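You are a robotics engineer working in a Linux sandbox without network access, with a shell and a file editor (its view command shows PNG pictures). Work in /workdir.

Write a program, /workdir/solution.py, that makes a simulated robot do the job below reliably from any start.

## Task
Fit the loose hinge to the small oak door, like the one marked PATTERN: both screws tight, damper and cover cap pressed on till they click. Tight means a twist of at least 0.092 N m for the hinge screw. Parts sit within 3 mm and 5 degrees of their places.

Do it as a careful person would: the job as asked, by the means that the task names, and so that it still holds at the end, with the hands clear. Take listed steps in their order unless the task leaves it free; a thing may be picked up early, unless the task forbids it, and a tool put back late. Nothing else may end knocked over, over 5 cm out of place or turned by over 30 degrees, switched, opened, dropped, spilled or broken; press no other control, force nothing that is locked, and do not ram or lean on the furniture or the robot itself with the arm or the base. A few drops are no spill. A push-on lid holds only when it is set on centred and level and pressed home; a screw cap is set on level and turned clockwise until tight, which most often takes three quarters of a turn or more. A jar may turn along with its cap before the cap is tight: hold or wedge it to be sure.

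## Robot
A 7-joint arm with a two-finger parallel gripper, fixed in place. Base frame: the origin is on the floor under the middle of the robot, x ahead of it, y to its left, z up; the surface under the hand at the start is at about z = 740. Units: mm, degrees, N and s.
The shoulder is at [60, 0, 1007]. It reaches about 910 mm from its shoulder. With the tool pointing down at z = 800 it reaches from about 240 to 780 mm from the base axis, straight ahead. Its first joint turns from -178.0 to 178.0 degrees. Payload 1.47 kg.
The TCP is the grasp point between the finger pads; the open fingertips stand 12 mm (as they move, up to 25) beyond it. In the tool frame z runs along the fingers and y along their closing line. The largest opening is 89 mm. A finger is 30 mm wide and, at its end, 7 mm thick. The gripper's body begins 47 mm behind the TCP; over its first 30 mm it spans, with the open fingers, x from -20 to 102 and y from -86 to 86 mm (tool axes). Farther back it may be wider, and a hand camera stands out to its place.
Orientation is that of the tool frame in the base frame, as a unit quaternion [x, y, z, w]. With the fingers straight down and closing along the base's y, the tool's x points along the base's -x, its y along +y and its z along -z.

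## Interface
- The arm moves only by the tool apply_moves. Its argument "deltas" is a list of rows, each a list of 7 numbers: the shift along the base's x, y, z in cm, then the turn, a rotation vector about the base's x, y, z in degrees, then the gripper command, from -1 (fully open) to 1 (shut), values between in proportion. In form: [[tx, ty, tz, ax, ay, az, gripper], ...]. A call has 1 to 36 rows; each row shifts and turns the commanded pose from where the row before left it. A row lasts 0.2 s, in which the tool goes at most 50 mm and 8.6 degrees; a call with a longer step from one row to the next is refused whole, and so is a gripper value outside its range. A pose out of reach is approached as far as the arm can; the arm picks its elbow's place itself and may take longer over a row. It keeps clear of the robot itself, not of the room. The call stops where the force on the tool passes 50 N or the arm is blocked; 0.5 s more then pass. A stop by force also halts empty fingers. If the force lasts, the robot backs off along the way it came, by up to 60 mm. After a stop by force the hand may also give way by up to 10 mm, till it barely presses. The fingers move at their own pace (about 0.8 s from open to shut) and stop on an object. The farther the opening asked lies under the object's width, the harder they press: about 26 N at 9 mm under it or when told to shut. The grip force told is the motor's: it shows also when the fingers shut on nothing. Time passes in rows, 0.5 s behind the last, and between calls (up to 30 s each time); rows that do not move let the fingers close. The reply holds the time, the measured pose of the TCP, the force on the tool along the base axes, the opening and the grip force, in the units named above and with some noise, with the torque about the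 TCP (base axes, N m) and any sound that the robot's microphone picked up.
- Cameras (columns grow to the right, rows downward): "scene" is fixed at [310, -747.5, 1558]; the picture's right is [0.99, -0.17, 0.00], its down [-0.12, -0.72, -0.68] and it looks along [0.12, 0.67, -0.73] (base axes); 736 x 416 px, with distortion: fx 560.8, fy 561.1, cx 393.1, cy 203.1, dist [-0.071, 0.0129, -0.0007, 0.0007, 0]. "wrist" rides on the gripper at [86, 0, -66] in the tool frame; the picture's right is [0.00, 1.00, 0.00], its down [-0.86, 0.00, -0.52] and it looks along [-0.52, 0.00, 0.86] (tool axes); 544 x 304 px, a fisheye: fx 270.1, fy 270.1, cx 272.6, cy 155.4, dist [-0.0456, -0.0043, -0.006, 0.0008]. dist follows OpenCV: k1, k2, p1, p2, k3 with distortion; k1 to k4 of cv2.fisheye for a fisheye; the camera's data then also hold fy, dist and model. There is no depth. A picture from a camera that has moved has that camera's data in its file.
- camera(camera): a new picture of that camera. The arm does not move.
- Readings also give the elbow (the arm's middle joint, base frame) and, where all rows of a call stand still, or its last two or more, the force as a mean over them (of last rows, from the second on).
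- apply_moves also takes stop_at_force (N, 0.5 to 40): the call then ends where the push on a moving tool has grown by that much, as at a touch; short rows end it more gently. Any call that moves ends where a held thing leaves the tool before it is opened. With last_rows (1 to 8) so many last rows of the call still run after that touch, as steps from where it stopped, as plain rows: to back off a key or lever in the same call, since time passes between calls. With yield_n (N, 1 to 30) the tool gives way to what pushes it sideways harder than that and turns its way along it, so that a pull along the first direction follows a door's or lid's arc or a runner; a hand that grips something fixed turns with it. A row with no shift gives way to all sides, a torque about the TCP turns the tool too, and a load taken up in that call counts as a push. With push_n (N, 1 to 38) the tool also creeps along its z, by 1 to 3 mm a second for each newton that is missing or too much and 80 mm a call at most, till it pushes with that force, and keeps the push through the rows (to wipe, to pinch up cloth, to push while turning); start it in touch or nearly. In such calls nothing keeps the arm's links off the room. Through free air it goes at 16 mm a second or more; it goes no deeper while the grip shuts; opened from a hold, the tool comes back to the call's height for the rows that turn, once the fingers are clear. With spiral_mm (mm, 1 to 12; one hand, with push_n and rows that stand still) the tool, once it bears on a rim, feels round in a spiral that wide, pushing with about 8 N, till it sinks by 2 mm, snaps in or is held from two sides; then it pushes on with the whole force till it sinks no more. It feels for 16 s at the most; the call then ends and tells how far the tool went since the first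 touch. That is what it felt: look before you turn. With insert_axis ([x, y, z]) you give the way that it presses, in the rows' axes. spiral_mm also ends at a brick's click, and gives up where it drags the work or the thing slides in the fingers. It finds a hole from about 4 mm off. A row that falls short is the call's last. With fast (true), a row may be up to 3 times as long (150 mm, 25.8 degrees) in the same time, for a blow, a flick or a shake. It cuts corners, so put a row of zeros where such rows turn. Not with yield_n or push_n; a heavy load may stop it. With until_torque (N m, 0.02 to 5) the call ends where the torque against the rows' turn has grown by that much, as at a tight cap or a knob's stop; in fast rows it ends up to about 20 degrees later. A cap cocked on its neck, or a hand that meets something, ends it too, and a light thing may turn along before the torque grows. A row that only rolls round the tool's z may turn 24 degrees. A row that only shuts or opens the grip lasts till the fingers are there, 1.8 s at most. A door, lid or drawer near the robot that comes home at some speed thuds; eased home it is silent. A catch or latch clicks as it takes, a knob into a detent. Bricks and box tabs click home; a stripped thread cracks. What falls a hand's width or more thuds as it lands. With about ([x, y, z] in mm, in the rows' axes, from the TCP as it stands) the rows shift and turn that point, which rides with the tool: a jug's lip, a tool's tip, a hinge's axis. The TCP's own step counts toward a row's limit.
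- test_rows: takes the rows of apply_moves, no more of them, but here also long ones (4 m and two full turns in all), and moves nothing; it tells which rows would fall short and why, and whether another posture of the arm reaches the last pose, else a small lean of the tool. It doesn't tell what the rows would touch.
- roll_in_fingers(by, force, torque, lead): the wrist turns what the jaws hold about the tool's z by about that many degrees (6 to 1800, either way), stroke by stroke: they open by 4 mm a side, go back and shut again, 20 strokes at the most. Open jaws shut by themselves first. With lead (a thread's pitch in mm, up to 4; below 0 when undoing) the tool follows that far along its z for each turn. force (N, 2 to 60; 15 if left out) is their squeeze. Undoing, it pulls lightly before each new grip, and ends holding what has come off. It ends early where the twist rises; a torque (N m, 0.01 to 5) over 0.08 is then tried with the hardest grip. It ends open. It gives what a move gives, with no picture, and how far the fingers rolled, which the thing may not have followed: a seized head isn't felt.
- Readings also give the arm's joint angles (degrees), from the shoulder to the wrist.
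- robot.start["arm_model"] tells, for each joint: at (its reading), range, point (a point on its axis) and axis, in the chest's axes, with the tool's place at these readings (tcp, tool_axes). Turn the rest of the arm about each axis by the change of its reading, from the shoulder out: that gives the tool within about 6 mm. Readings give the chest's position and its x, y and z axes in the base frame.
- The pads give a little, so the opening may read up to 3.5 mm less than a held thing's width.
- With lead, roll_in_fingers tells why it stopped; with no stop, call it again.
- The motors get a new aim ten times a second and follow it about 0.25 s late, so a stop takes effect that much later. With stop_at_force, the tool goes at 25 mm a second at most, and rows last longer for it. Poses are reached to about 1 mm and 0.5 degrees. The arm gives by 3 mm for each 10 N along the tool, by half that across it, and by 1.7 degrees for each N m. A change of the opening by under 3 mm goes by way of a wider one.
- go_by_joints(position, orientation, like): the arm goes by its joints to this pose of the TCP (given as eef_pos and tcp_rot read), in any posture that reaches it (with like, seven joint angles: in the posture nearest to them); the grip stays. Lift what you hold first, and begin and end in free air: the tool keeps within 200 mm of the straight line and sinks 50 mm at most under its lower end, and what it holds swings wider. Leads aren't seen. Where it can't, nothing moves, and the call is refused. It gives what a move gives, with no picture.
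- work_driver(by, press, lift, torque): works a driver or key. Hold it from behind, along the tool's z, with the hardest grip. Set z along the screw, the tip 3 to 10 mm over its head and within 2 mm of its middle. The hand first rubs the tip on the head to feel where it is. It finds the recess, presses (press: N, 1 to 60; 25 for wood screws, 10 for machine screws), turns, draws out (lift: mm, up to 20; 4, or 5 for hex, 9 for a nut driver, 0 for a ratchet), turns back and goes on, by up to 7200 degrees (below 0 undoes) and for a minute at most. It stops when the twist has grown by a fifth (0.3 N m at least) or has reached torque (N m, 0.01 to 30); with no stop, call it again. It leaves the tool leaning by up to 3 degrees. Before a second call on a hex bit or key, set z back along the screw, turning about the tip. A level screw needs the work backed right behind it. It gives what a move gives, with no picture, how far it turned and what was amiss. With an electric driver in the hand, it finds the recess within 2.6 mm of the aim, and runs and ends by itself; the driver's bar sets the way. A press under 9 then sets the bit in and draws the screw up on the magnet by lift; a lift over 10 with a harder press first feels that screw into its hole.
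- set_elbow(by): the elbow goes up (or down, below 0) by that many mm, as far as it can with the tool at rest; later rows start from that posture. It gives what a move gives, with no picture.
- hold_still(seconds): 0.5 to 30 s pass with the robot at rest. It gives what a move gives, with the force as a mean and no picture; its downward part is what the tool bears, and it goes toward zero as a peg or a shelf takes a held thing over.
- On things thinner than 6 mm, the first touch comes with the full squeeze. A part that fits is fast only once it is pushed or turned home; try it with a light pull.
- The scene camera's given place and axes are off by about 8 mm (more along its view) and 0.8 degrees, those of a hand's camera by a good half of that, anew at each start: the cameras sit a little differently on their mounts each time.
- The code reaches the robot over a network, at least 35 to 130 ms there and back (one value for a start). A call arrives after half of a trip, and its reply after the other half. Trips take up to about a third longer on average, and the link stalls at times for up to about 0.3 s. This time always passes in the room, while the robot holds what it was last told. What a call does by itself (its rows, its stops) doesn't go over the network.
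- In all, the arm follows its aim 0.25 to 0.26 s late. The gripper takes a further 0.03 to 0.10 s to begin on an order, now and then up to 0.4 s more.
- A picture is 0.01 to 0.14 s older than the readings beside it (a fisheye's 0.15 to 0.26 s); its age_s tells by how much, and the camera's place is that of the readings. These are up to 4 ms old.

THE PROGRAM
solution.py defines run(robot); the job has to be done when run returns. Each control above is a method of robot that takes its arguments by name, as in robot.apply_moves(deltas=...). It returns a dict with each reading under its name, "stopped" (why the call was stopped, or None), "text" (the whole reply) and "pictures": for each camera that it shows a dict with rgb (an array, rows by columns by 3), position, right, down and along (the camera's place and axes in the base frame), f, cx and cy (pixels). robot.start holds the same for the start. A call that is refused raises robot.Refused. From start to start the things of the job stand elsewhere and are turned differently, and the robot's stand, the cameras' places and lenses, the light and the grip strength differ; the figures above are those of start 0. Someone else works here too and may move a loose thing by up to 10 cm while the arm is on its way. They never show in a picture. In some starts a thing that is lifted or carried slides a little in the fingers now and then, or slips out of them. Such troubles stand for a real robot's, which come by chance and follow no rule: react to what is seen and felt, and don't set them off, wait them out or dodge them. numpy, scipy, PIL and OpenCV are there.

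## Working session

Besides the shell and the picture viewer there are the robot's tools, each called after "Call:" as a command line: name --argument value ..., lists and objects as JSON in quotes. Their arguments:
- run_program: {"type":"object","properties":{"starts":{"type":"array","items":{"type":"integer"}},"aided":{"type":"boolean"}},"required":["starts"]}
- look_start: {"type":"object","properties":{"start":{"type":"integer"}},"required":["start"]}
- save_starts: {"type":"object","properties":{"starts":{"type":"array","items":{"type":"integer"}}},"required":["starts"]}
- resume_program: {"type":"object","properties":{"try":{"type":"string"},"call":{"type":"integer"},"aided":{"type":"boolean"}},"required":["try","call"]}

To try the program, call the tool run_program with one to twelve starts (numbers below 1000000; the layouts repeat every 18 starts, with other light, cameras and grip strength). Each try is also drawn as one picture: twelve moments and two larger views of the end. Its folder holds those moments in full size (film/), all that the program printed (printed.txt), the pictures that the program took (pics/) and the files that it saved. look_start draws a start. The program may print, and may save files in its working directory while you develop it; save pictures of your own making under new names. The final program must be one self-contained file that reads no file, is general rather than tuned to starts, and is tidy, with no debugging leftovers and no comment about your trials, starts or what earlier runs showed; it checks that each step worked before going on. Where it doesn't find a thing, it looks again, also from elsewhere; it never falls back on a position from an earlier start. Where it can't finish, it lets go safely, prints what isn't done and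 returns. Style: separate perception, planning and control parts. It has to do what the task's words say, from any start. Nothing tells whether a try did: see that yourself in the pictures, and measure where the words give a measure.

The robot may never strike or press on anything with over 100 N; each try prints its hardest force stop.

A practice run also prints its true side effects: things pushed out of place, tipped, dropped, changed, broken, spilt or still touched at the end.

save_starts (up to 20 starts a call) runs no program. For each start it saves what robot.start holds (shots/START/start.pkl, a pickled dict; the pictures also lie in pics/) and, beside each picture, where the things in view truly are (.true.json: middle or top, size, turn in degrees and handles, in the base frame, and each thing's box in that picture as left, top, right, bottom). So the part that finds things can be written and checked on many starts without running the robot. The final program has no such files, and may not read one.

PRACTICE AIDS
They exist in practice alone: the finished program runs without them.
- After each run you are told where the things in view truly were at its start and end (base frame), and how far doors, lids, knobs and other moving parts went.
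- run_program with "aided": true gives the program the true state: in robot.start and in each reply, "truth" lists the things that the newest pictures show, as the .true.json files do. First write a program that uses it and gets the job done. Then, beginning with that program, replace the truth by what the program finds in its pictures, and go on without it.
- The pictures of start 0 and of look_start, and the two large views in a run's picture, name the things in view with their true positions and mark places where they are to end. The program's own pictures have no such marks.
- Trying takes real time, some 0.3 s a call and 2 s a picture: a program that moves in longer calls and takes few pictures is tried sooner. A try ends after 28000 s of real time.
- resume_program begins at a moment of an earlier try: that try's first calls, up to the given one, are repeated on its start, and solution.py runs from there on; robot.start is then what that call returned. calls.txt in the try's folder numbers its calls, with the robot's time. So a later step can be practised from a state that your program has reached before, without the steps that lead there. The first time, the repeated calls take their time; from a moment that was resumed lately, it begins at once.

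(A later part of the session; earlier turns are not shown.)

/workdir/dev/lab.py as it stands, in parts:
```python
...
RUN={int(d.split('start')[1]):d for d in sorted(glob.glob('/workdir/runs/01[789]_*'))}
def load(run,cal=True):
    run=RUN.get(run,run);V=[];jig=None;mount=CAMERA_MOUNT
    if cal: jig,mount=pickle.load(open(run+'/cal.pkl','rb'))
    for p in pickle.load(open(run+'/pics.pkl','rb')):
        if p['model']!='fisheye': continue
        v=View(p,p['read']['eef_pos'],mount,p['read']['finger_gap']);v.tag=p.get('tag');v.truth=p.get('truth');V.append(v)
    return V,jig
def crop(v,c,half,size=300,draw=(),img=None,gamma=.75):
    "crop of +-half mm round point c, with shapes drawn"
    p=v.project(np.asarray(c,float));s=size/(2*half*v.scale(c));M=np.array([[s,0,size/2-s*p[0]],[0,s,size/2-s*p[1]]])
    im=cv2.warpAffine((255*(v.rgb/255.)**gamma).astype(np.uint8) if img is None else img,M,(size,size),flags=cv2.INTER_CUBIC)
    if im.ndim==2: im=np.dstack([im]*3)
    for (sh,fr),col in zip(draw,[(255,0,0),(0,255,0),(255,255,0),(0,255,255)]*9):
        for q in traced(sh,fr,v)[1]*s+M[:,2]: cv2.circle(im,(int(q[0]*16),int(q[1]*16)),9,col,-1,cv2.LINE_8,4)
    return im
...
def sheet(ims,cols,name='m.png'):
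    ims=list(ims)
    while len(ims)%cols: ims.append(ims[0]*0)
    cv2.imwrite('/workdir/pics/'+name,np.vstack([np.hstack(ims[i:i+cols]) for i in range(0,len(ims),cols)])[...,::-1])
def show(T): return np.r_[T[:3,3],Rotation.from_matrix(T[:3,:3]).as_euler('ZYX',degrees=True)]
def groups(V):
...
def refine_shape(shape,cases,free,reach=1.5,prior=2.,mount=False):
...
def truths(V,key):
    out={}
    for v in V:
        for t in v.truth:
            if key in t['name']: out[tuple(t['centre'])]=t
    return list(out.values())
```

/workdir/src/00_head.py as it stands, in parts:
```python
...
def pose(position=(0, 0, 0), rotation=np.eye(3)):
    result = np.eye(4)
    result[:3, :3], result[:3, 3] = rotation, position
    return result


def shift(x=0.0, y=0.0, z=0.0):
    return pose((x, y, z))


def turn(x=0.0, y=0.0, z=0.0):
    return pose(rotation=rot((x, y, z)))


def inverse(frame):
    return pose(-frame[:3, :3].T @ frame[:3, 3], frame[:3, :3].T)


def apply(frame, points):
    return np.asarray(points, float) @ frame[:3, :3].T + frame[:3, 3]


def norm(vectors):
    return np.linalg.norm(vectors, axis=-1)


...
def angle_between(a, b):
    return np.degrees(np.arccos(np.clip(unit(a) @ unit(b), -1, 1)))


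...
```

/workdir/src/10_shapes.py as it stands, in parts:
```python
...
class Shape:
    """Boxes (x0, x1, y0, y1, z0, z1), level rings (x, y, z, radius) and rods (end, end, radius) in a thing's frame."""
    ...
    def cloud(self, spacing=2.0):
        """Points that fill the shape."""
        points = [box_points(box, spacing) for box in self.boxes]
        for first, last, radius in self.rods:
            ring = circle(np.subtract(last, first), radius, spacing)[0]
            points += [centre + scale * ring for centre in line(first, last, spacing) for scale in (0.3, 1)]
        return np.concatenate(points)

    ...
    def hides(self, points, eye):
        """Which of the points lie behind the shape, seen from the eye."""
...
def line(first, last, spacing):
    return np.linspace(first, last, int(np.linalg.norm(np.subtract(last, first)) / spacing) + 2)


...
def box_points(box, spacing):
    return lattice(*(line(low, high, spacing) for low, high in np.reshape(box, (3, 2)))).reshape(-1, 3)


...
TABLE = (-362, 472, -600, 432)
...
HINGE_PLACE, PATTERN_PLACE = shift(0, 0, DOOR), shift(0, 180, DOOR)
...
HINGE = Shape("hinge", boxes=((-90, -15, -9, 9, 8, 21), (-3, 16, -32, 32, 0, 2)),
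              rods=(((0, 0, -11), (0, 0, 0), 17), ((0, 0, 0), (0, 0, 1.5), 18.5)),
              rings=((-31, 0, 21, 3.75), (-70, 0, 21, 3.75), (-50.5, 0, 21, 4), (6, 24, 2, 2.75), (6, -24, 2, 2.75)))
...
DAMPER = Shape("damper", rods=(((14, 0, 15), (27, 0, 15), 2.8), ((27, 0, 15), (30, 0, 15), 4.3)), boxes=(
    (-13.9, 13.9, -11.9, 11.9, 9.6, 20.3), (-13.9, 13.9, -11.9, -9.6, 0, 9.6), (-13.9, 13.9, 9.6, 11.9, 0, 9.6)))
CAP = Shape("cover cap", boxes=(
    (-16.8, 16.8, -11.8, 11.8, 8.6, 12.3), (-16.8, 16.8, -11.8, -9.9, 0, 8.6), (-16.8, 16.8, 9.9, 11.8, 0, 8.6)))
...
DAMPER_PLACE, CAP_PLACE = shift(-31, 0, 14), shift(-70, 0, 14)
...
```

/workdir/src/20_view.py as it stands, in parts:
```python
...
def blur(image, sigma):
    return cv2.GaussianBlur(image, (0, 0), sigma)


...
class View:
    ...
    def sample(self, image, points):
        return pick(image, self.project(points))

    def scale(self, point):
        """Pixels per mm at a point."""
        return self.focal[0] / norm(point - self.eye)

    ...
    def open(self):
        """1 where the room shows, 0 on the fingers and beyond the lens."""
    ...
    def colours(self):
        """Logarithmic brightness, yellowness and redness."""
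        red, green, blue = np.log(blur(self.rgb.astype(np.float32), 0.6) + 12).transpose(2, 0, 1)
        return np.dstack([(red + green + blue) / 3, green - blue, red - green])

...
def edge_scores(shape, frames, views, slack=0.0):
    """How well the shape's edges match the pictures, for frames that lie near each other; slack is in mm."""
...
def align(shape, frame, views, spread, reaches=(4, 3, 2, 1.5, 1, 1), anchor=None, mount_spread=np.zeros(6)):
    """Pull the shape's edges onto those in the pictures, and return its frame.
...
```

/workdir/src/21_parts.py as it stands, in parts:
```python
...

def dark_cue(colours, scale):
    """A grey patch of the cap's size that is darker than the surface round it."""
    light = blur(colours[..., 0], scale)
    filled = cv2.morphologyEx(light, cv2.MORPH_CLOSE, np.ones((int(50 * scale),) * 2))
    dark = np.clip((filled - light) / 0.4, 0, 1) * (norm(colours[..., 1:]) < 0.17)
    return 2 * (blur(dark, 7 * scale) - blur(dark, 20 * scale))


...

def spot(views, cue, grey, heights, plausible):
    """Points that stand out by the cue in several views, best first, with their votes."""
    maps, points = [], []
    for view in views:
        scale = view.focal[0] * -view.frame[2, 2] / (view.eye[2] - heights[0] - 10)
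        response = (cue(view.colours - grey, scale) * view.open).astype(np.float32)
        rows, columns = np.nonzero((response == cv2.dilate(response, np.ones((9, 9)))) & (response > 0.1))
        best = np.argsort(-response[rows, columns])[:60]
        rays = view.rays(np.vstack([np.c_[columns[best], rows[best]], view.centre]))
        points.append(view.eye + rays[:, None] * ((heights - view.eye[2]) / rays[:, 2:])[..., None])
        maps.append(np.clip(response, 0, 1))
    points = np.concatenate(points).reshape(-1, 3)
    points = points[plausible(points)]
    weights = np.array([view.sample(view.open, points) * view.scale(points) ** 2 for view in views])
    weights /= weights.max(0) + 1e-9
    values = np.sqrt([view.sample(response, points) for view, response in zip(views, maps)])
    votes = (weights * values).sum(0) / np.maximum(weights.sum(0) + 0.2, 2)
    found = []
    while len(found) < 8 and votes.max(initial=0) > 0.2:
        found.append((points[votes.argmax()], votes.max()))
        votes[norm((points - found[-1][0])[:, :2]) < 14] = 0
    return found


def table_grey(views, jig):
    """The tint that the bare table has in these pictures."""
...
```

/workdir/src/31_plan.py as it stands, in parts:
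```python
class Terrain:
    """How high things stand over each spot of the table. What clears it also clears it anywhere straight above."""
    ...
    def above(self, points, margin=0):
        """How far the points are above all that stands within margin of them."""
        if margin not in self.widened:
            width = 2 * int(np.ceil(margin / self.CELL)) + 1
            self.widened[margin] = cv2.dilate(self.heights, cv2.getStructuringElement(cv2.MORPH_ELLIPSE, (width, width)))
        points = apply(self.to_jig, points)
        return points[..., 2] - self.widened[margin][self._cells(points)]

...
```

View /workdir/pics/m.png

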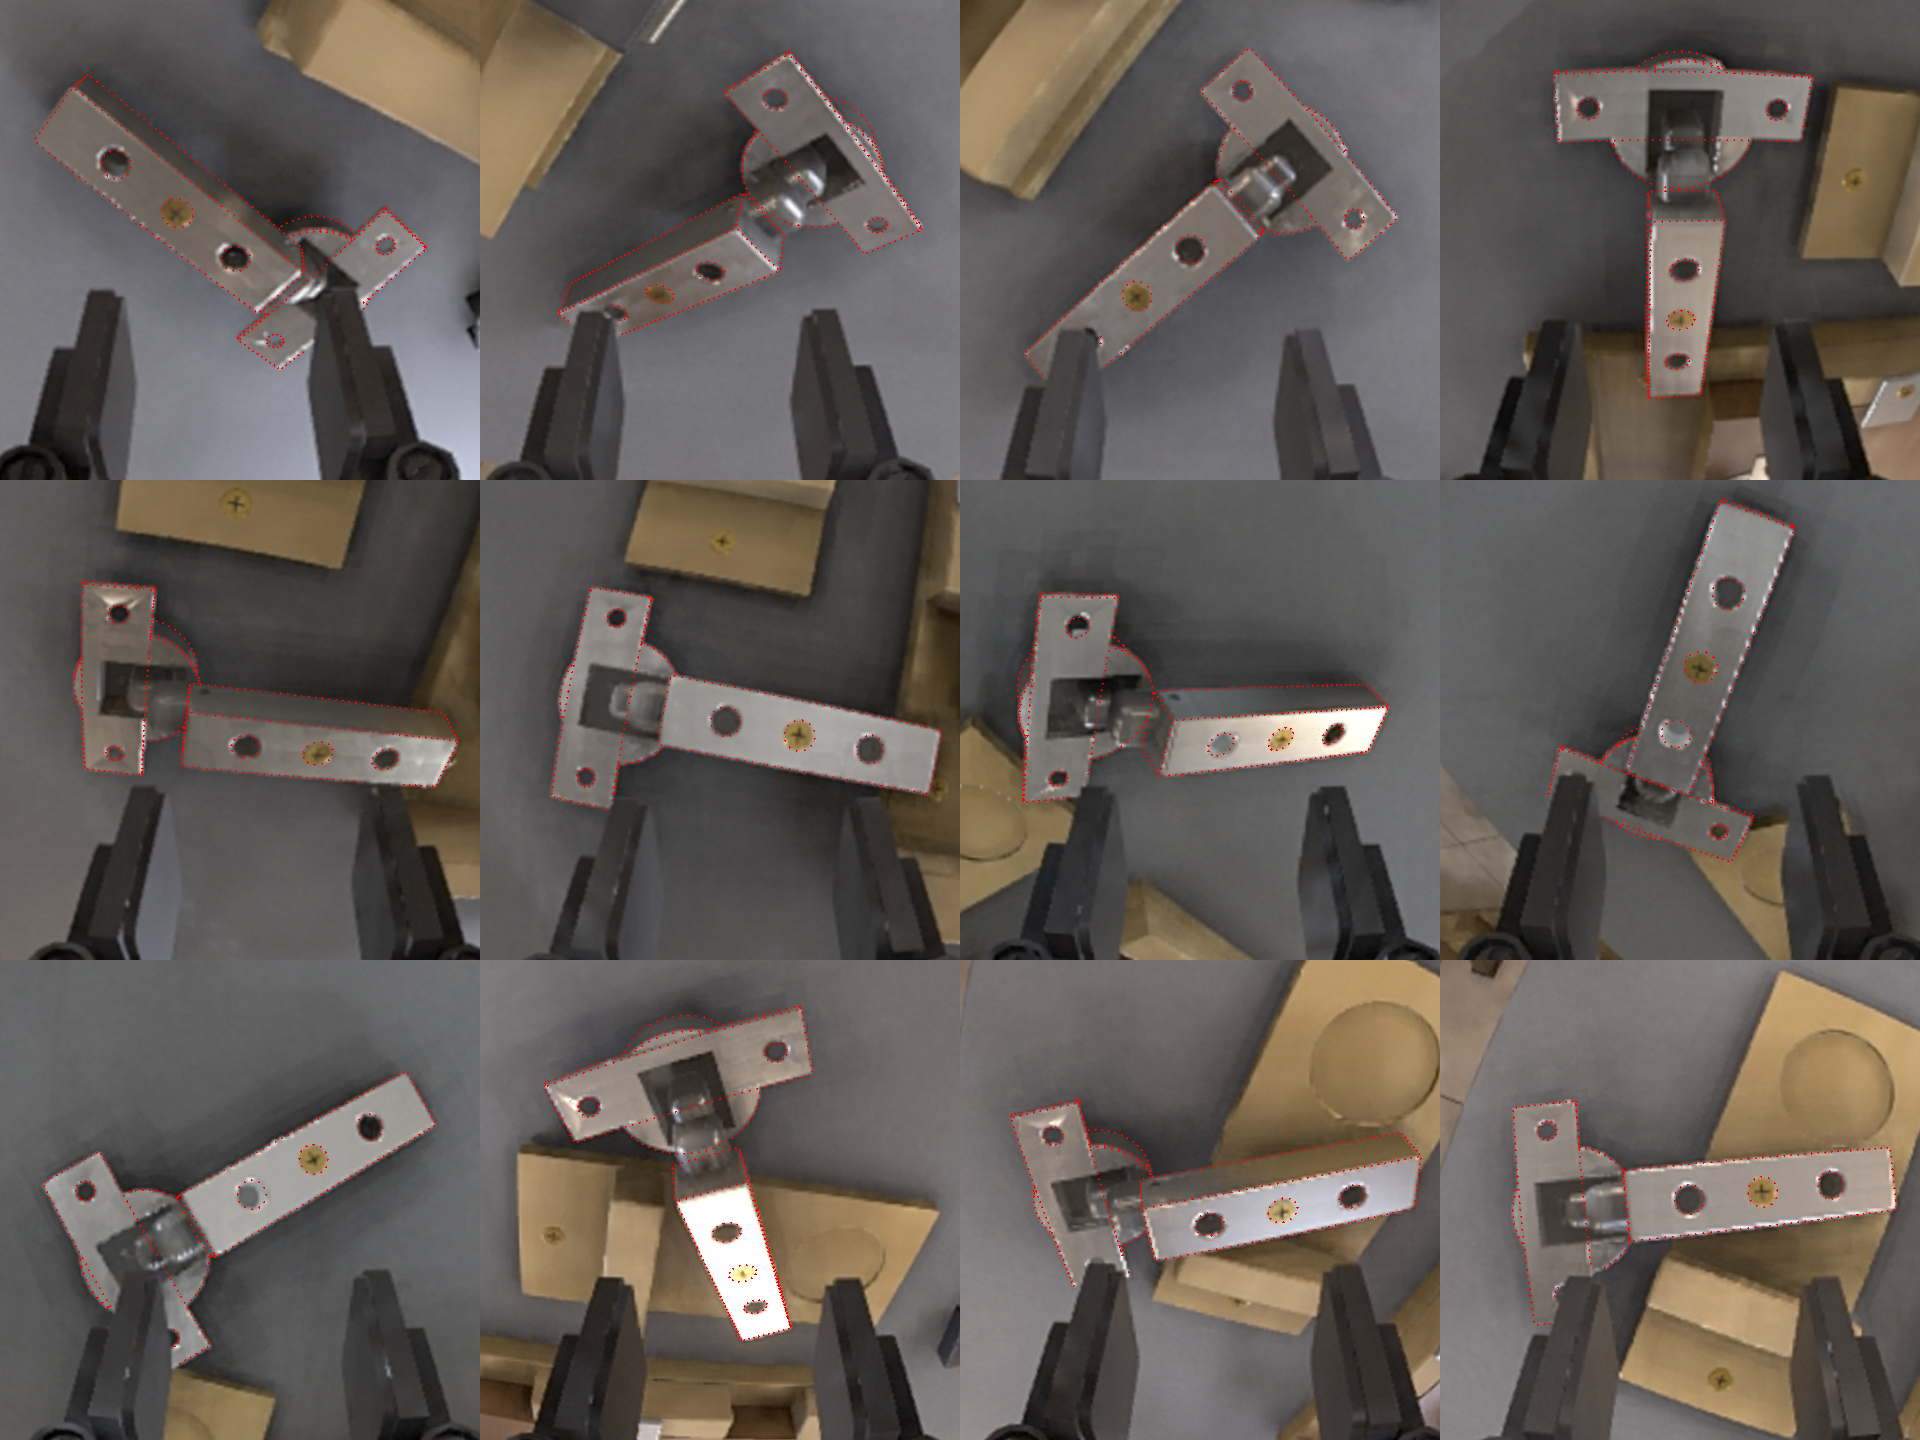

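```bash
cd /workdir && cat > t2.py <<'E'
import sys;sys.path.insert(0,'dev')
from lab import *
H=dict(zip(sorted(RUN),pickle.load(open('hin.pkl','rb'))))
V,jig=load(7)
for t in truths(V,'hinge screw'): print(t,apply(inverse(H[7]),t['centre']),apply(inverse(jig),t['centre']))
cases=[]
for i in sorted(RUN):
    V,jig=load(i);cases.append((H[i],[W for t,W in groups(V) if 'loose' in t['name']][0]))
    print(i,'hinge',show(inverse(jig)@H[i]).round(),*[apply(inverse(jig),t['centre']).round() for t in truths(V,'hinge screw')])
sh=Shape("hinge", boxes=((-90, -15, -9, 9, 8, 21), (-3, 16, -32, -9, 0, 2),(-3, 16, 9, 32, 0, 2),(10.5, 16, -9, 9, 0, 2)),
              rods=( ((0, 0, 0), (0, 0, 1.5), 18.5),),
              rings=((-31, 0, 21, 3.75), (-70, 0, 21, 3.75), (-50.5, 0, 21, 4), (6, 24, 2, 2.75), (6, -24, 2, 2.75)))
for k in range(2): sh=refine_shape(sh,cases,range(6),reach=1.5)
# pattern
R=[]
for i in sorted(RUN):
    V,jig=load(i);P=jig@PATTERN_PLACE;c=apply(P,[-40,0,20])
    W=sorted([v for v in V if v.sample(v.open,apply(P,[[0,0,0],[-70,0,25]])).min()==1],key=lambda v:-v.scale(c))[:8]
    d=align(DAMPER,P@DAMPER_PLACE,W,(3,3,3,0,0,0));k=align(CAP,P@CAP_PLACE,W,(3,3,3,0,0,0));h=align(Shape('f',sh.boxes[1:]),P,W,(3,3,3,0,0,0))
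    R.append(np.r_[(inverse(P)@d)[:3,3],(inverse(P)@k)[:3,3],(inverse(P)@h)[:3,3]])
print(np.mean(R,0),np.std(R,0))
ims=[]
V,jig=load(7)
for t,W in groups(V):
    if 'screw' in t['name']: ims+=[crop(v,t['centre'],50,320) for v in W[:3]]
for i in (3,12):
    V,jig=load(i)
    ims+=[crop(v,apply(jig,[35,-130,140]),70,320,[(DRIVER,jig@DRIVER_PLACE)]) for v in V if v.tag=='driver']
V,jig=load(2);c=apply(jig,[105,-95,5])
ims+=[crop(v,c,50,320) for v in sorted([v for v in V if v.sample(v.open,c)==1 and not JIG.hides(apply(inverse(jig),[c]),apply(inverse(jig),v.eye))],key=lambda v:-v.scale(c))[:6]]
sheet(ims,6)
E
python3 t2.py
```

```text
{'name': 'hinge screw', 'centre': [695.0, -244.0, 748.0], 'size': [9.0, 9.0, 17.0], 'yaw': -177.0, 'tilt': 0, 'foot_top_z': [740.0, 757.0]} [-289.86  349.6    68.03] [ 140.75 -118.87    7.71]
{'name': 'hinge screw', 'centre': [431.0, -199.0, 748.0], 'size': [9.0, 9.0, 17.0], 'yaw': 139.0, 'tilt': 0, 'foot_top_z': [740.0, 757.0]} [-78.55 505.91  16.73] [-123.26  -73.93    7.71]
0 hinge [ 153.  341.   16. -123.  -13.  -15.] [-162.   77.    9.] [-152.   -1.    9.]
1 hinge [ 82. 299.  18. -41.  -2.   1.] [-119.   -8.    8.] [-155. -160.    8.]
2 hinge [119. 358.  18.  25.  -2.  -2.] [-162.  109.    8.] [112. -92.   3.]
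3 hinge [-147.  204.   15. -104.  -14.   -0.] [-144.   33.    8.] [-211.  -48.    8.]
4 hinge [-30. 284.  13.  81.  -5.  -0.] [-124.    8.    8.] [-149. -214.    8.]
5 hinge [-38. 338.  12.  91.  -5.  -0.] [-135. -236.    8.] [-102. -207.    8.]
6 hinge [-164.   85.   15.   44.  -14.    0.] [-148. -139.    8.] [  56. -237.    8.] [  43. -307.    3.]
7 hinge [180. 339.  15. 135. -14.  -1.] [ 141. -119.    8.] [-123.  -74.    8.]
8 hinge [  5. 332.  18. 171.  -3.   1.] [-167.   94.    8.] [-178. -206.    8.]
9 hinge [-121.  184.   15.   67.  -14.    0.] [-112. -179.    8.] [-164.   79.    8.]
10 hinge [-182.  155.   14.   57.  -14.    0.] [-159.   20.    8.] [  83. -142.    8.]
11 hinge [ 18. 359.  17. 120.  -1.   0.] [ -44. -191.    8.] [-154. -190.    8.] [ -54. -255.    3.]
12 hinge [ 51. 379.  14. 117. -10.   1.] [-157.  -64.    8.] [  68. -181.    8.] [-142. -153.    3.]
13 hinge [ 48. 372.  18.  60. -12. -34.] [-150. -151.    8.] [-123.  149.    8.]
14 hinge [135. 297.  21. -56. -18.   1.] [-197. -107.    8.] [-120.   15.    8.]
15 hinge [297. 235.  14. -71. -13.  -1.] [-178.  -51.    8.] [-198.  125.    8.]
17 hinge [ 208.  287.   15. -148.  -14.   -0.] [-120. -203.    8.] [ -93. -205.    8.]
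(-90, -15, -9, 9, 8, 21) (-90.0, -15.1, -9.0, 9.1, 8.2, 21.1) [0.05 0.04 0.02 0.02 0.06 0.04]
(-3, 16, -32, -9, 0, 2) (-3.1, 16.1, -32.1, -9.2, 0.5, 1.6) [0.04 0.04 0.04 0.05 0.11 0.07]
(-3, 16, 9, 32, 0, 2) (-3.2, 16.1, 9.2, 32.2, 0.8, 1.5) [0.04 0.04 0.05 0.05 0.14 0.07]
(10.5, 16, -9, 9, 0, 2) (10.7, 16.0, -9.8, 9.5, 0.0, 2.0) [0.05 0.07 0.54 0.45 2.   0.1 ]
((-31.1, 0.0, 21.0, 3.5), (-70.1, 0.0, 20.9, 3.6), (-50.2, 0.0, 21.3, 3.7), (6.0, 24.0, 1.5, 2.7), (6.0, -24.0, 1.6, 2.7)) (((-0.1, 0.0, 0.3), (-0.0, 0.0, 1.0), 18.7),)
(-90.0, -15.1, -9.0, 9.1, 8.2, 21.1) (-90.0, -15.1, -9.0, 9.1, 8.3, 21.2) [0.05 0.04 0.02 0.02 0.06 0.04]
(-3.1, 16.1, -32.1, -9.2, 0.5, 1.6) (-3.2, 16.2, -32.2, -9.2, 0.8, 1.5) [0.04 0.04 0.04 0.04 0.11 0.07]
(-3.2, 16.1, 9.2, 32.2, 0.8, 1.5) (-3.3, 16.2, 9.2, 32.2, 1.2, 1.4) [0.04 0.04 0.04 0.05 0.11 0.07]
(10.7, 16.0, -9.8, 9.5, 0.0, 2.0) (10.8, 16.0, -9.7, 9.6, 0.4, 1.9) [0.04 0.05 0.5  0.27 0.18 0.1 ]
((-31.1, -0.0, 21.0, 3.5), (-70.1, 0.0, 20.9, 3.5), (-50.1, -0.0, 21.4, 3.6), (6.0, 24.0, 1.4, 2.6), (6.0, -24.0, 1.4, 2.7)) (((-0.4, 0.0, -0.0), (-0.0, -0.0, 0.6), 18.7),)
[-31.07  -0.16  14.23 -70.02   0.01  14.19   0.26   0.13   1.52] [0.18 0.18 0.17 0.33 0.23 0.41 0.13 0.14 0.25]
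```

View /workdir/pics/m.png

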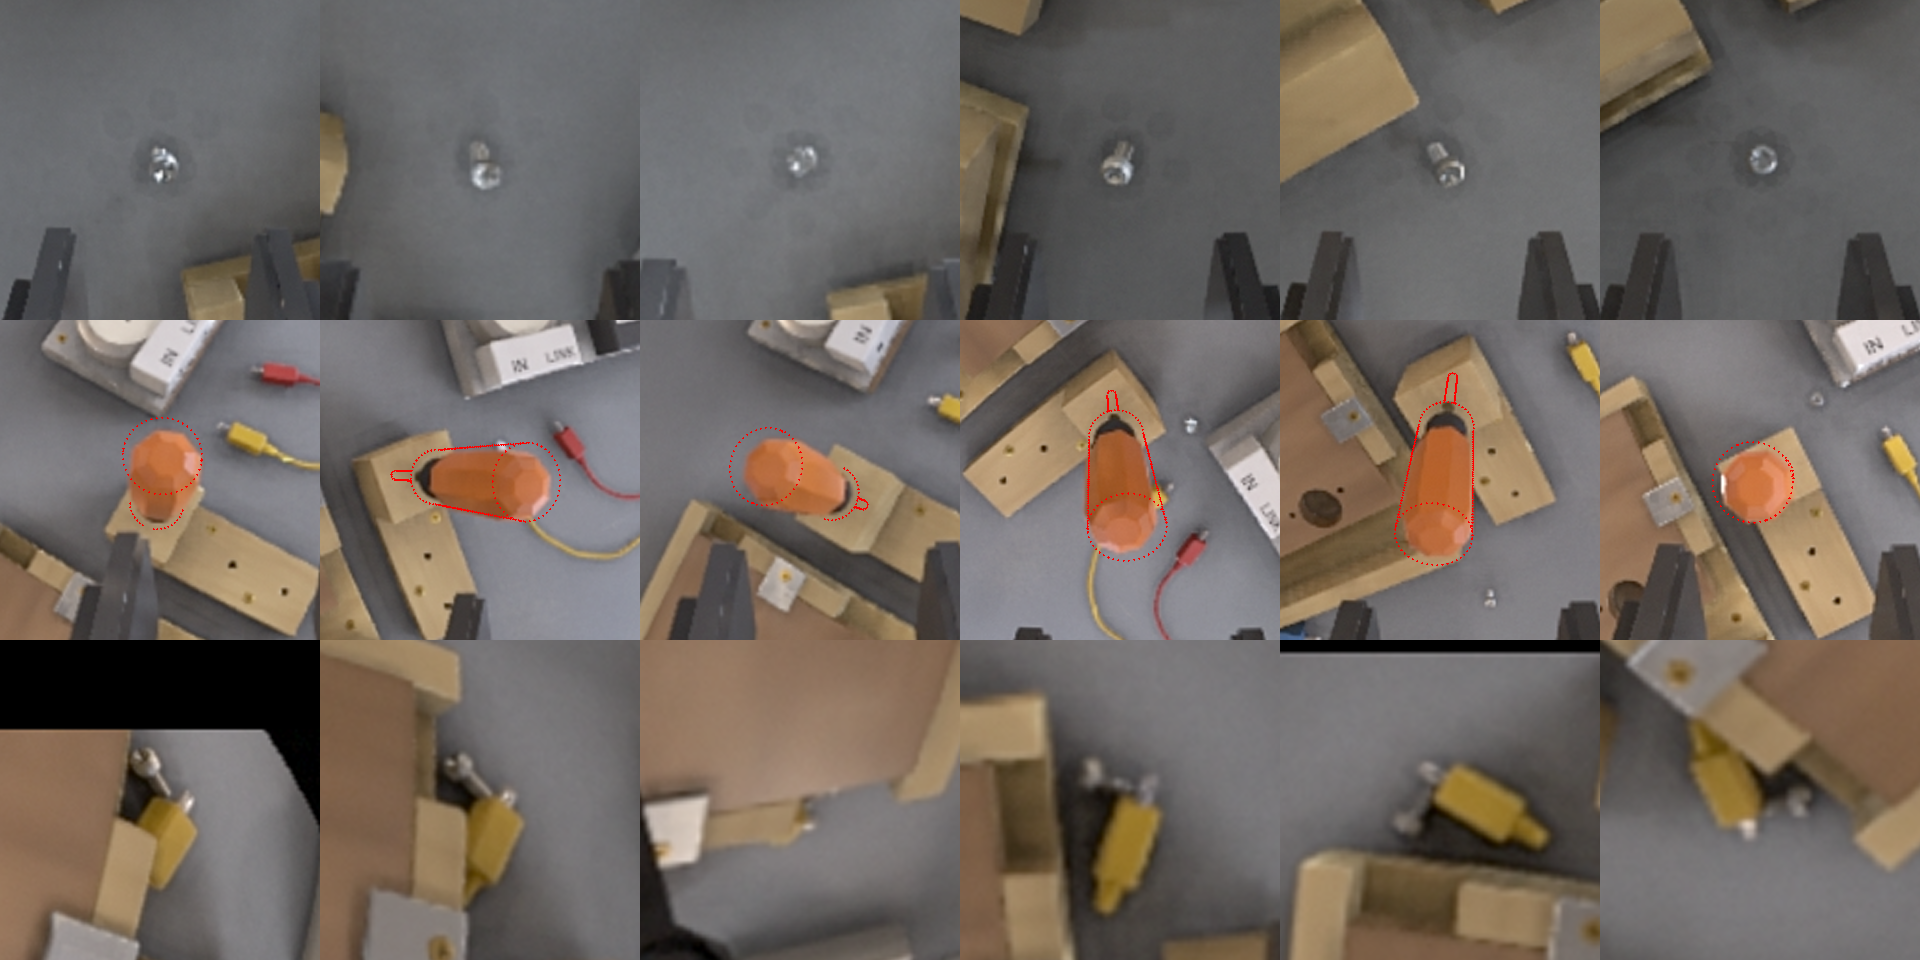

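```bash
cd /workdir && python3 - <<'E'
s=open('/workdir/src/10_shapes.py').read()
a=s.index('HINGE = ');b=s.index('SCREW = ')
s=s[:a]+'''HINGE = Shape("hinge", rods=(((0, 0, 0), (0, 0, 0.7), 18.7),),
              boxes=((-90, -15.1, -9, 9, 8.2, 21.1), (-3.2, 16.1, -32.1, -9.2, 0.6, 1.5), (-3.2, 16.1, 9.2, 32.1, 0.6, 1.5),
                     (10.8, 16.1, -9.2, 9.2, 0.6, 1.5)),
              rings=((-31, 0, 21.1, 3.5), (-70, 0, 21.1, 3.5), (-50, 0, 21.4, 3.6), (6, 24, 1.5, 2.7), (6, -24, 1.5, 2.7)))
'''+s[b:]
open('/workdir/src/10_shapes.py','w').write(s)
s=open('/workdir/src/21_parts.py').read()
a=s.index('def dark_cue');b=s.index('def spot')
s=s[:a]+'''def patches(image, length):
    """What is left of the image without all that runs on straight for the given length."""
    size, background = int(length / 2), 0
    for angle in np.radians(np.arange(0, 180, 15)):
        end = np.rint(size * np.array([np.cos(angle), np.sin(angle)])).astype(int)
        bar = cv2.line(np.zeros((2 * size + 1,) * 2, np.uint8), size - end, size + end, 1)
        background = np.maximum(background, cv2.morphologyEx(image, cv2.MORPH_OPEN, bar))
    return np.maximum(image - background, 0)


def greyness(colours):
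    return np.clip((0.25 - norm(colours[..., 1:])) / 0.1, 0, 1)


def dark_cue(colours, scale):
    """A grey patch of the cap's size that is darker than the surface round it."""
    dark = patches(6 - blur(colours[..., 0], scale), 52 * scale)
    return 1.5 * blur(np.minimum(dark / 0.3, 1) * greyness(colours), 7 * scale)


def glint_cue(colours, scale):
    """A small patch of fine grey detail."""
    detail = blur(norm(colours - blur(colours, 1.5 * scale)), 1.5 * scale)
    return blur(np.clip((patches(detail, 26 * scale) - 0.005) / 0.04, 0, 1.5) * greyness(colours), 2.5 * scale)


'''+s[b:]
s=s.replace("votes = (weights * values).sum(0) / np.maximum(weights.sum(0) + 0.2, 2)","votes = ((weights * values).sum(0) / np.maximum(weights.sum(0) + 0.2, 2)) ** 2").replace("votes.max(initial=0) > 0.2","votes.max(initial=0) > 0.06")
open('/workdir/src/21_parts.py','w').write(s)
E
cat > t.py <<'E'
import sys;sys.path.insert(0,'dev')
from lab import *
H=dict(zip(sorted(RUN),pickle.load(open('hin.pkl','rb'))))
for key,cue,lo,hi,tol in [('cap',dark_cue,4,14,14),('hinge screw',glint_cue,2,14,10)]:
  print(key)
  for i in sorted(RUN):
    V,jig=load(i);W=[v for v in V if v.tag=='survey'];ter=Terrain(jig);g=table_grey(W,jig)
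    fr=lambda k,d:shift(*truths(W,k)[0]['centre'][:2],740)@turn(z=truths(W,k)[0]['yaw']+90)@shift(d)
    P=jig@PATTERN_PLACE
    K=[(HINGE,H[i]),(DAMPER,fr('damper',-8)),(HINGE,P),(DAMPER,P@DAMPER_PLACE),(CAP,P@CAP_PLACE)]+([(CAP,fr('cap',0))] if key!='cap' else [])
    t2=Terrain(jig,[apply(f,s.cloud(1)) for s,f in K])
    def ok(p):
        q=apply(inverse(jig),p);a=ter.above(p)
        return (a>lo)&(a<hi)&(q[:,0]>TABLE[0]+10)&(q[:,0]<TABLE[1]-10)&(q[:,1]>-350)&(q[:,1]<TABLE[3]-10)&(t2.above(p,5)==ter.above(p,5))
    t0=time.process_time();F=spot(W,cue,g,740+np.arange(2,54,2.),ok);T=[t['centre'] for t in truths(W,key)]
    print(i,'%.1fs'%(time.process_time()-t0),len(T),*[('*%.2f[%.0f]'%(s,norm(p-T).min()) if norm(p-T).min()<tol else '%.2f(%d,%d,%d)'%(s,*apply(inverse(jig),p))) for p,s in F])
E
python3 t.py
```

```text
cap
0 0.2s 1 *0.88[11] *0.84[12] 0.45(153,311,10) 0.43(178,343,6) 0.38(-205,143,8) 0.38(-217,149,8) 0.32(147,368,4) 0.31(130,-192,4)
1 0.2s 1 *0.91[7] *0.89[10] 0.85(-150,90,5) 0.41(90,270,13) 0.40(-63,312,13) 0.38(130,-192,5) 0.37(51,275,11) 0.33(20,-204,5)
2 0.2s 1 *0.88[3] 0.85(-44,353,11) 0.55(-38,385,9) 0.41(-111,351,5) 0.35(-105,338,5) 0.33(138,376,7) 0.29(91,374,9) 0.24(104,-85,11)
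3 0.2s 1 0.90(-128,120,5) 0.63(-124,223,11) 0.44(122,-192,5) 0.31(195,412,9) 0.29(17,-258,5) 0.25(4,-203,7) 0.22(19,-203,5) 0.22(92,-190,13)
4 0.2s 1 *0.89[12] 0.68(-122,91,13) 0.58(-53,274,5) 0.53(-9,266,11) 0.53(-10,307,5) 0.43(-61,259,13) 0.35(-123,-44,13) 0.29(124,-192,9)
5 0.2s 1 0.84(-151,119,11) 0.46(-136,-16,9) 0.43(-57,266,13) 0.39(-20,266,13) 0.38(-13,328,7) 0.31(-61,327,5) 0.29(129,-189,5) 0.28(-57,281,11)
6 0.2s 1 *0.89[6] 0.78(-235,152,5) 0.51(-143,99,5) 0.40(18,-204,5) 0.36(4,-203,7) 0.34(24,-262,5) 0.33(-131,90,13) 0.26(-173,49,13)
7 0.2s 1 0.64(-37,268,13) 0.49(169,312,7) 0.47(155,308,7) 0.45(-17,270,7) 0.44(155,347,5) 0.43(-103,39,13) *0.43[12] 0.43(-102,88,13)
8 0.2s 1 *0.81[8] 0.67(-106,183,13) *0.65[10] 0.56(-99,253,7) 0.50(-103,162,9) 0.27(110,-191,5) 0.27(16,-203,5) 0.27(-6,292,7)
9 0.2s 1 *0.89[8] 0.65(-112,158,12) 0.64(-121,339,6) 0.57(-103,212,12) 0.50(-142,345,4) 0.39(130,-190,4) 0.29(140,-179,12) 0.27(-123,134,12)
10 0.2s 1 *0.87[3] 0.77(-66,344,13) 0.73(-160,173,7) 0.38(-180,126,13) 0.35(65,358,7) 0.33(27,-261,5) 0.30(129,-192,5) 0.30(10,-202,5)
11 0.2s 1 0.69(-201,181,5) 0.69(-196,104,5) *0.57[7] 0.55(44,360,13) 0.45(-182,163,5) 0.35(-181,108,11) 0.32(120,-192,13) 0.31(8,-200,5)
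12 0.2s 1 *0.89[6] 0.70(181,277,11) 0.67(195,264,13) 0.56(16,358,5) 0.53(-104,159,13) 0.49(75,376,5) 0.47(83,361,13) 0.37(-100,128,11)
13 0.2s 1 0.90(-175,182,11) *0.89[11] 0.39(68,387,5) 0.37(54,398,5) 0.34(16,-203,5) 0.33(-57,328,9) 0.30(79,353,13) 0.26(-15,294,7)
14 0.2s 1 *0.86[5] 0.74(-196,162,9) 0.59(-104,189,13) 0.57(71,359,7) 0.39(112,360,13) 0.34(152,323,13) 0.27(100,276,13) 0.27(108,-193,5)
15 0.2s 1 *0.66[7] *0.58[11] 0.46(172,199,12) 0.42(14,-203,4) 0.42(25,-260,4) 0.41(316,256,4) 0.39(182,216,6) 0.35(28,-199,8)
17 0.2s 1 *0.89[4] 0.64(183,283,7) 0.51(182,267,7) 0.31(-70,266,13) 0.29(18,-261,5) 0.25(10,-203,5) 0.24(30,-252,13) 0.23(-73,287,9)
hinge screw
0 0.2s 2 *0.76[3] *0.72[4] 0.19(461,-120,8) 0.16(-351,-6,12) 0.15(212,420,4) 0.13(459,216,8) 0.12(460,315,8) 0.11(41,-47,36)
1 0.2s 2 *0.86[1] *0.84[4] 0.22(458,-105,11) 0.21(458,-9,13) 0.21(355,-237,13) 0.19(460,418,7) 0.18(50,254,35) 0.17(461,-172,5)
2 0.2s 2 *0.83[4] 0.23(450,402,13) *0.20[9] 0.19(60,228,35) 0.18(39,-49,35) 0.16(41,-73,35) 0.15(459,176,13) 0.15(97,377,3)
3 0.2s 2 *0.73[4] *0.69[4] 0.23(38,-48,35) 0.20(40,227,35) 0.18(60,229,35) 0.17(58,-45,35) 0.16(51,254,37) 0.16(38,-71,35)
4 0.2s 2 *0.90[6] *0.80[2] 0.30(58,254,35) 0.26(39,-50,35) 0.24(59,228,35) 0.22(460,-17,11) 0.21(40,-73,35) 0.18(38,234,35)
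5 0.2s 2 *0.85[4] *0.79[4] 0.25(41,227,35) 0.18(459,293,11) 0.18(-18,261,7) 0.17(461,401,13) 0.17(62,228,35) 0.16(459,272,9)
6 0.2s 2 *0.82[6] 0.38(-69,383,3) *0.32[6] 0.27(24,-270,7) 0.27(-348,-73,9) 0.24(61,228,35) 0.20(-351,-287,13) 0.18(461,313,13)
7 0.2s 2 *0.85[3] *0.64[7] 0.26(24,-270,5) 0.25(42,255,35) 0.24(39,229,35) 0.23(46,-45,35) 0.22(60,230,35) 0.20(40,-73,35)
8 0.2s 2 *0.80[4] *0.71[3] 0.29(460,-166,13) 0.19(461,-139,11) 0.18(24,-268,7) 0.18(40,-49,35) 0.17(458,420,9) 0.15(40,227,35)
9 0.2s 2 *0.72[4] *0.46[1] 0.14(-99,163,12) 0.14(-167,329,8) 0.13(40,228,36) 0.12(39,-50,36) 0.10(385,-236,12) 0.10(59,228,36)
10 0.2s 2 *0.79[2] *0.52[5] 0.21(460,-34,13) 0.17(40,-48,35) 0.14(39,231,35) 0.14(461,304,7) 0.13(24,-267,7) 0.13(459,-119,13)
11 0.2s 2 *0.86[2] *0.68[2] 0.27(461,-80,13) 0.26(-222,62,9) 0.22(458,412,11) 0.20(58,226,35) 0.19(460,290,11) 0.17(43,226,35)
12 0.2s 2 *0.91[2] *0.75[3] 0.30(24,-270,5) 0.20(461,211,13) 0.19(41,-50,35) 0.18(61,-55,35) 0.16(39,230,35) 0.16(57,-74,35)
13 0.2s 2 *0.76[2] *0.72[1] 0.26(454,-139,13) 0.23(458,-99,13) 0.18(39,229,35) 0.18(23,-266,7) 0.18(40,-48,35) 0.17(61,228,35)
14 0.2s 2 *0.89[3] *0.87[5] 0.21(40,-49,35) 0.21(58,227,35) 0.18(-139,189,3) 0.18(461,-72,7) 0.18(456,421,7) 0.16(442,416,9)
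15 0.2s 2 *0.92[2] *0.89[2] 0.25(41,-50,36) 0.21(285,318,4) 0.20(39,229,36) 0.14(2,341,2) 0.13(-47,343,6) 0.12(39,-71,36)
17 0.2s 2 *0.78[2] *0.68[3] 0.50(-83,259,13) 0.24(39,-50,35) 0.22(39,228,35) 0.22(24,-270,7) 0.21(240,326,7) 0.18(40,-75,35)
```

```bash
cd /workdir && cat >> src/21_parts.py <<'E'
def best_views(views, point, terrain, count=5):
    """The nearest views that have the point in sight."""
    clear = [view for view in views if view.sample(view.open, point) > 0.5
             and terrain.above(line(point + 5 * Z, view.eye, 4)).min() > 0]
    return sorted(clear, key=lambda view: -view.scale(point))[:count]


def best_of(shape, groups, views, slack, spread):
    """Align the best frames out of groups of similar ones; returns the best score and its frame."""
    scores = [edge_scores(shape, frames, views, slack) for frames in groups]
    results = []
    for index in np.argsort([-score.max() for score in scores])[:4]:
        frame = align(shape, groups[index][scores[index].argmax()], views, spread, np.linspace(1 + 2 * slack, 1, 5))
        results.append((edge_scores(shape, [frame], views)[0], frame))
    return max(results, key=lambda result: result[0])


def fit_hinge(views, brass):
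    """The hinge's score and frame, given the place of its brass screw."""
    leans = [turn(z=yaw) @ turn(y=pitch) @ turn(x=roll) @ shift(50, 0, -21.4)
             for yaw in (-4, 0, 4) for pitch in (10, 0, -8, -16, -26) for roll in range(-36, 37, 12)]
    groups = [pose(brass) @ turn(z=heading) @ np.array(leans) for heading in range(0, 360, 12)]
    return best_of(HINGE, groups, views, 1.2, (3, 3, 3, 10, 10, 5))


def fit_resting(shape, rests, views, foot, radius):
    """The score and frame of a part that rests on a level surface within radius of foot, in one of its rests."""
    step = radius / 7
    offsets = np.array([pose(offset) for offset in box_points((-radius, radius) * 2 + (0, 0), step)[::2]])
    groups = []
    for rest in rests:
        resting = shift(*-apply(rest, shape.middle)[:2], -apply(rest, shape.cloud())[:, 2].min()) @ rest
        upright_rod = not shape.boxes and abs(rest[2, 2]) > 0.99
        groups += [offsets @ pose(foot) @ turn(z=heading) @ resting for heading in range(0, 1 if upright_rod else 360, 10)]
    return best_of(shape, groups, views, step / 2, (3, 3, 0, 0, 0, 10))


E
cat > t.py <<'E'
import sys;sys.path.insert(0,'dev')
from lab import *
H=dict(zip(sorted(RUN),pickle.load(open('hin.pkl','rb'))))
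CLIP=[turn(),turn(x=90),turn(x=-90),turn(x=180),turn(y=-90)]
for key,sh,rests,rad,cue,lo,hi,tol in [('cap',CAP,CLIP,21,dark_cue,4,14,5),('damper',DAMPER,CLIP,14,blue_cue,8,20,5),('hinge screw',SCREW,[turn(),turn(y=79),turn(x=180)],6,glint_cue,2,14,4)]:
  print(key)
  for i in sorted(RUN):
    V,jig=load(i);S=[v for v in V if v.tag=='survey'];ter=Terrain(jig);g=table_grey(S,jig)
    fr=lambda k,d:shift(*truths(S,k)[0]['centre'][:2],740)@turn(z=truths(S,k)[0]['yaw']+90)@shift(d)
    P=jig@PATTERN_PLACE
    K=[(HINGE,H[i]),(HINGE,P),(DAMPER,P@DAMPER_PLACE),(CAP,P@CAP_PLACE)]+[(DAMPER,fr('damper',-8))]*(key!='damper')+[(CAP,fr('cap',0))]*(sh is SCREW)
    t2=Terrain(jig,[apply(f,s.cloud(1)) for s,f in K])
    out=[];t0=time.process_time()
    for t,W in [(None,S)]+[x for x in groups(V) if key in x[0]['name']]:
      def ok(p):
        q=apply(inverse(jig),p);a=ter.above(p)
        return (a>lo)&(a<hi)&(q[:,0]>TABLE[0]+10)&(q[:,0]<TABLE[1]-10)&(q[:,1]>-350)&(q[:,1]<TABLE[3]-10)&(t2.above(p,5)==ter.above(p,5))&(True if t is None else norm(p-t['centre'])<50)
      F=spot(W,cue,g,740+np.arange(2,54,2.),ok);T=[t['centre'] for t in truths(W,key)]
      for p,s in F[:5 if t is None else 1]:
        B=best_views(W,p,t2)
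        if len(B)<2: continue
        sc,f=fit_resting(sh,rests,B,p-Z*ter.above(p),rad);m=apply(f,sh.middle);e=norm((m-T)[:,:2]).min()
        out.append(('*%.2f/%.2f[%.1f t%.0f]'%(s,sc,e,angle_between(f[:3,2],Z)) if e<tol else '%.2f/%.2f'%(s,sc)))
      out.append('|')
    print(i,'%.1fs'%(time.process_time()-t0),*out)
E
python3 t.py
```

```text
cap
0 12.7s *0.88/0.52[0.3 t0] *0.84/0.48[0.9 t0] 0.45/0.32 0.43/0.28 0.38/0.43 | *0.88/0.74[0.8 t0] |
1 14.2s *0.91/0.73[1.3 t0] *0.89/0.73[1.3 t0] 0.85/0.42 0.41/0.30 *0.40/0.59[0.8 t180] | *0.88/0.87[0.6 t0] |
2 14.2s *0.88/0.72[0.4 t0] *0.85/0.67[0.4 t0] *0.55/0.71[0.4 t0] 0.41/0.40 0.35/0.46 | *0.92/0.85[0.1 t0] |
3 14.0s *0.90/0.74[0.1 t0] 0.63/0.40 0.44/0.29 0.31/0.28 0.29/0.36 | *0.78/0.67[0.5 t0] |
4 13.4s *0.89/0.67[0.6 t0] *0.68/0.67[0.6 t0] 0.58/0.41 0.53/0.28 0.53/0.26 | *0.88/0.77[0.4 t0] |
5 13.3s *0.84/0.58[1.7 t0] 0.46/0.35 0.43/0.26 0.39/0.34 0.38/0.41 | *0.88/0.58[1.2 t0] |
6 11.6s *0.89/0.85[0.3 t0] *0.78/0.83[0.2 t0] 0.51/0.29 0.40/0.45 0.36/0.42 |
7 13.8s *0.64/0.60[0.5 t0] 0.49/0.23 0.47/0.29 *0.45/0.60[0.5 t0] 0.44/0.18 | *0.88/0.61[0.5 t0] |
8 13.8s *0.81/0.61[1.2 t0] 0.67/0.35 *0.65/0.61[1.2 t0] *0.56/0.61[1.1 t0] 0.50/0.36 | *0.84/0.73[0.6 t0] |
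9 12.3s *0.89/0.76[0.7 t0] 0.65/0.41 0.64/0.37 0.57/0.43 0.50/0.38 | *0.88/0.70[0.1 t0] |
10 12.3s *0.87/0.75[0.5 t0] *0.77/0.79[0.5 t0] 0.73/0.31 0.38/0.29 0.35/0.51 | *0.88/0.83[0.4 t0] |
11 12.1s *0.69/0.70[0.6 t0] 0.69/0.50 *0.57/0.70[0.6 t0] 0.55/0.26 *0.45/0.68[0.6 t0] | *0.88/0.82[0.4 t0] |
12 13.4s *0.89/0.72[0.3 t0] *0.70/0.72[0.3 t0] *0.67/0.72[0.3 t0] 0.56/0.30 0.53/0.42 | *0.88/0.80[0.3 t0] |
13 12.1s *0.90/0.71[0.4 t0] *0.89/0.71[0.4 t0] 0.39/0.53 0.37/0.32 0.34/0.44 | *0.91/0.71[0.2 t0] |
14 11.8s *0.86/0.83[1.5 t0] *0.74/0.84[1.6 t0] 0.59/0.34 0.57/0.37 0.39/0.29 | *0.87/0.89[0.2 t0] |
15 12.5s *0.66/0.76[0.6 t0] *0.58/0.76[0.6 t0] *0.46/0.70[0.6 t0] 0.42/0.41 0.42/0.38 | *0.84/0.69[0.3 t0] |
17 13.0s *0.89/0.77[0.5 t0] 0.64/0.22 0.51/0.21 0.31/0.33 0.29/0.35 | *0.88/0.86[0.7 t0] |
damper
0 12.1s *0.79/0.64[0.9 t0] 0.09/0.20 0.07/0.19 | *0.83/0.89[0.9 t0] |
1 11.4s *0.85/0.74[1.0 t0] 0.20/0.19 0.16/0.16 | *0.84/0.92[0.6 t0] |
2 13.6s *0.80/0.76[0.6 t0] 0.48/0.55 0.07/0.22 | *0.87/0.91[0.5 t0] |
3 15.6s *0.66/0.68[0.3 t0] *0.42/0.66[0.3 t0] *0.15/0.66[0.3 t0] 0.15/0.19 | *0.84/0.83[0.1 t0] |
4 11.1s *0.75/0.67[0.9 t0] 0.17/0.20 0.15/0.24 | *0.84/0.87[0.7 t0] |
5 8.7s *0.77/0.64[0.6 t0] 0.11/0.25 | *0.79/0.86[0.6 t0] | *0.82/0.90[0.3 t0] |
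6 16.2s *0.76/0.65[0.6 t0] *0.46/0.65[0.6 t0] 0.12/0.18 0.10/0.28 0.08/0.23 |
7 13.0s *0.75/0.56[0.6 t0] 0.36/0.43 0.10/0.20 | *0.79/0.63[0.2 t0] |
8 16.2s *0.86/0.70[0.3 t0] 0.20/0.24 *0.10/0.70[0.4 t0] 0.08/0.29 | *0.84/0.84[0.5 t0] |
9 14.8s *0.80/0.66[0.7 t0] *0.52/0.66[0.7 t0] 0.20/0.19 | *0.78/0.83[0.3 t0] | *0.83/0.90[0.6 t0] |
10 7.3s *0.78/0.71[0.6 t0] *0.32/0.72[0.6 t0] | *0.82/0.88[0.3 t0] |
11 19.8s *0.82/0.71[0.1 t0] *0.39/0.70[0.1 t0] *0.33/0.76[0.1 t0] 0.12/0.14 0.10/0.16 | *0.84/0.89[0.4 t0] |
12 6.0s *0.79/0.69[0.6 t0] | *0.81/0.92[0.5 t0] |
13 13.3s *0.80/0.73[0.6 t0] 0.19/0.35 0.15/0.25 | *0.87/0.87[0.7 t0] |
14 12.8s *0.74/0.55[0.8 t0] 0.10/0.13 0.08/0.17 | *0.83/0.80[0.5 t0] |
15 11.8s *0.78/0.67[1.3 t0] 0.42/0.46 0.08/0.20 | *0.84/0.85[0.8 t0] |
17 11.8s *0.80/0.64[0.1 t0] 0.15/0.23 0.14/0.16 | *0.84/0.91[0.1 t0] |
hinge screw
0 3.3s *0.76/0.30[2.1 t0] *0.72/0.30[3.3 t0] 0.19/0.28 0.16/0.17 0.15/0.19 | *0.88/0.44[1.7 t0] | *0.88/0.47[1.3 t0] |
1 3.4s *0.86/0.27[1.6 t0] *0.84/0.31[1.4 t0] 0.22/0.20 0.21/0.19 0.21/0.36 | *0.88/0.37[0.3 t0] | *0.88/0.35[0.6 t0] |
2 3.8s *0.83/0.41[1.3 t0] 0.23/0.24 0.20/0.22 0.19/0.24 0.18/0.21 | *0.91/0.54[0.7 t0] | 0.38/0.44 |
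3 4.2s *0.73/0.24[1.7 t180] *0.69/0.40[1.5 t0] 0.23/0.35 0.20/0.29 0.18/0.22 | *0.88/0.48[1.1 t0] | *0.88/0.50[1.2 t0] |
4 3.9s *0.90/0.51[1.6 t0] *0.80/0.28[0.7 t0] 0.30/0.24 0.26/0.33 0.24/0.33 | *0.88/0.73[1.2 t0] | *0.88/0.56[0.7 t0] |
5 3.8s *0.85/0.56[0.9 t0] *0.79/0.41[0.3 t0] 0.25/0.24 0.18/0.30 0.18/0.18 | *0.88/0.59[0.8 t0] | *0.88/0.54[0.6 t0] |
6 3.0s *0.82/0.21[2.2 t180] 0.38/0.21 0.32/0.29 0.27/0.22 0.27/0.29 | *0.88/0.51[0.1 t0] | *0.88/0.48[0.6 t79] |
7 4.0s *0.85/0.56[1.1 t0] *0.64/0.66[0.6 t0] 0.26/0.22 0.25/0.18 0.24/0.21 | *0.83/0.60[0.5 t0] | *0.88/0.69[0.8 t0] |
8 3.4s *0.80/0.40[0.6 t0] 0.71/0.46 0.29/0.25 0.19/0.28 0.18/0.18 | *0.88/0.48[0.6 t0] | *0.88/0.53[0.9 t0] |
9 3.8s *0.72/0.19[3.0 t180] *0.46/0.36[1.3 t0] 0.14/0.18 0.14/0.20 0.13/0.21 | *0.88/0.46[1.0 t0] | *0.88/0.40[1.6 t0] |
10 3.9s *0.79/0.23[3.1 t180] *0.52/0.36[0.7 t0] 0.21/0.20 0.17/0.24 0.14/0.30 | *0.88/0.38[1.1 t0] | *0.84/0.37[0.2 t0] |
11 3.9s *0.86/0.31[1.8 t180] *0.68/0.27[1.6 t0] 0.27/0.20 0.26/0.21 0.22/0.21 | *0.87/0.41[0.6 t79] | *0.88/0.45[0.5 t0] |
12 3.4s *0.91/0.36[0.4 t0] *0.75/0.56[0.2 t0] 0.30/0.21 0.20/0.21 0.19/0.21 | *0.88/0.37[1.0 t79] | |
13 3.6s *0.76/0.40[0.7 t0] *0.72/0.32[1.3 t0] 0.26/0.21 0.18/0.26 | *0.91/0.53[1.0 t0] | *0.91/0.65[0.2 t0] |
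14 4.2s *0.89/0.28[2.6 t0] *0.87/0.39[0.6 t0] 0.21/0.34 0.21/0.22 0.18/0.19 | *0.88/0.52[1.0 t0] | *0.88/0.59[0.6 t0] |
15 4.0s *0.92/0.26[3.5 t180] *0.89/0.39[1.2 t0] 0.25/0.27 0.21/0.23 0.20/0.16 | *0.88/0.48[1.3 t0] | *0.88/0.44[1.3 t0] |
17 3.8s 0.78/0.24 *0.68/0.26[3.6 t180] 0.50/0.24 0.24/0.31 0.22/0.24 | *0.88/0.49[0.7 t0] | *0.88/0.61[0.8 t0] |
```

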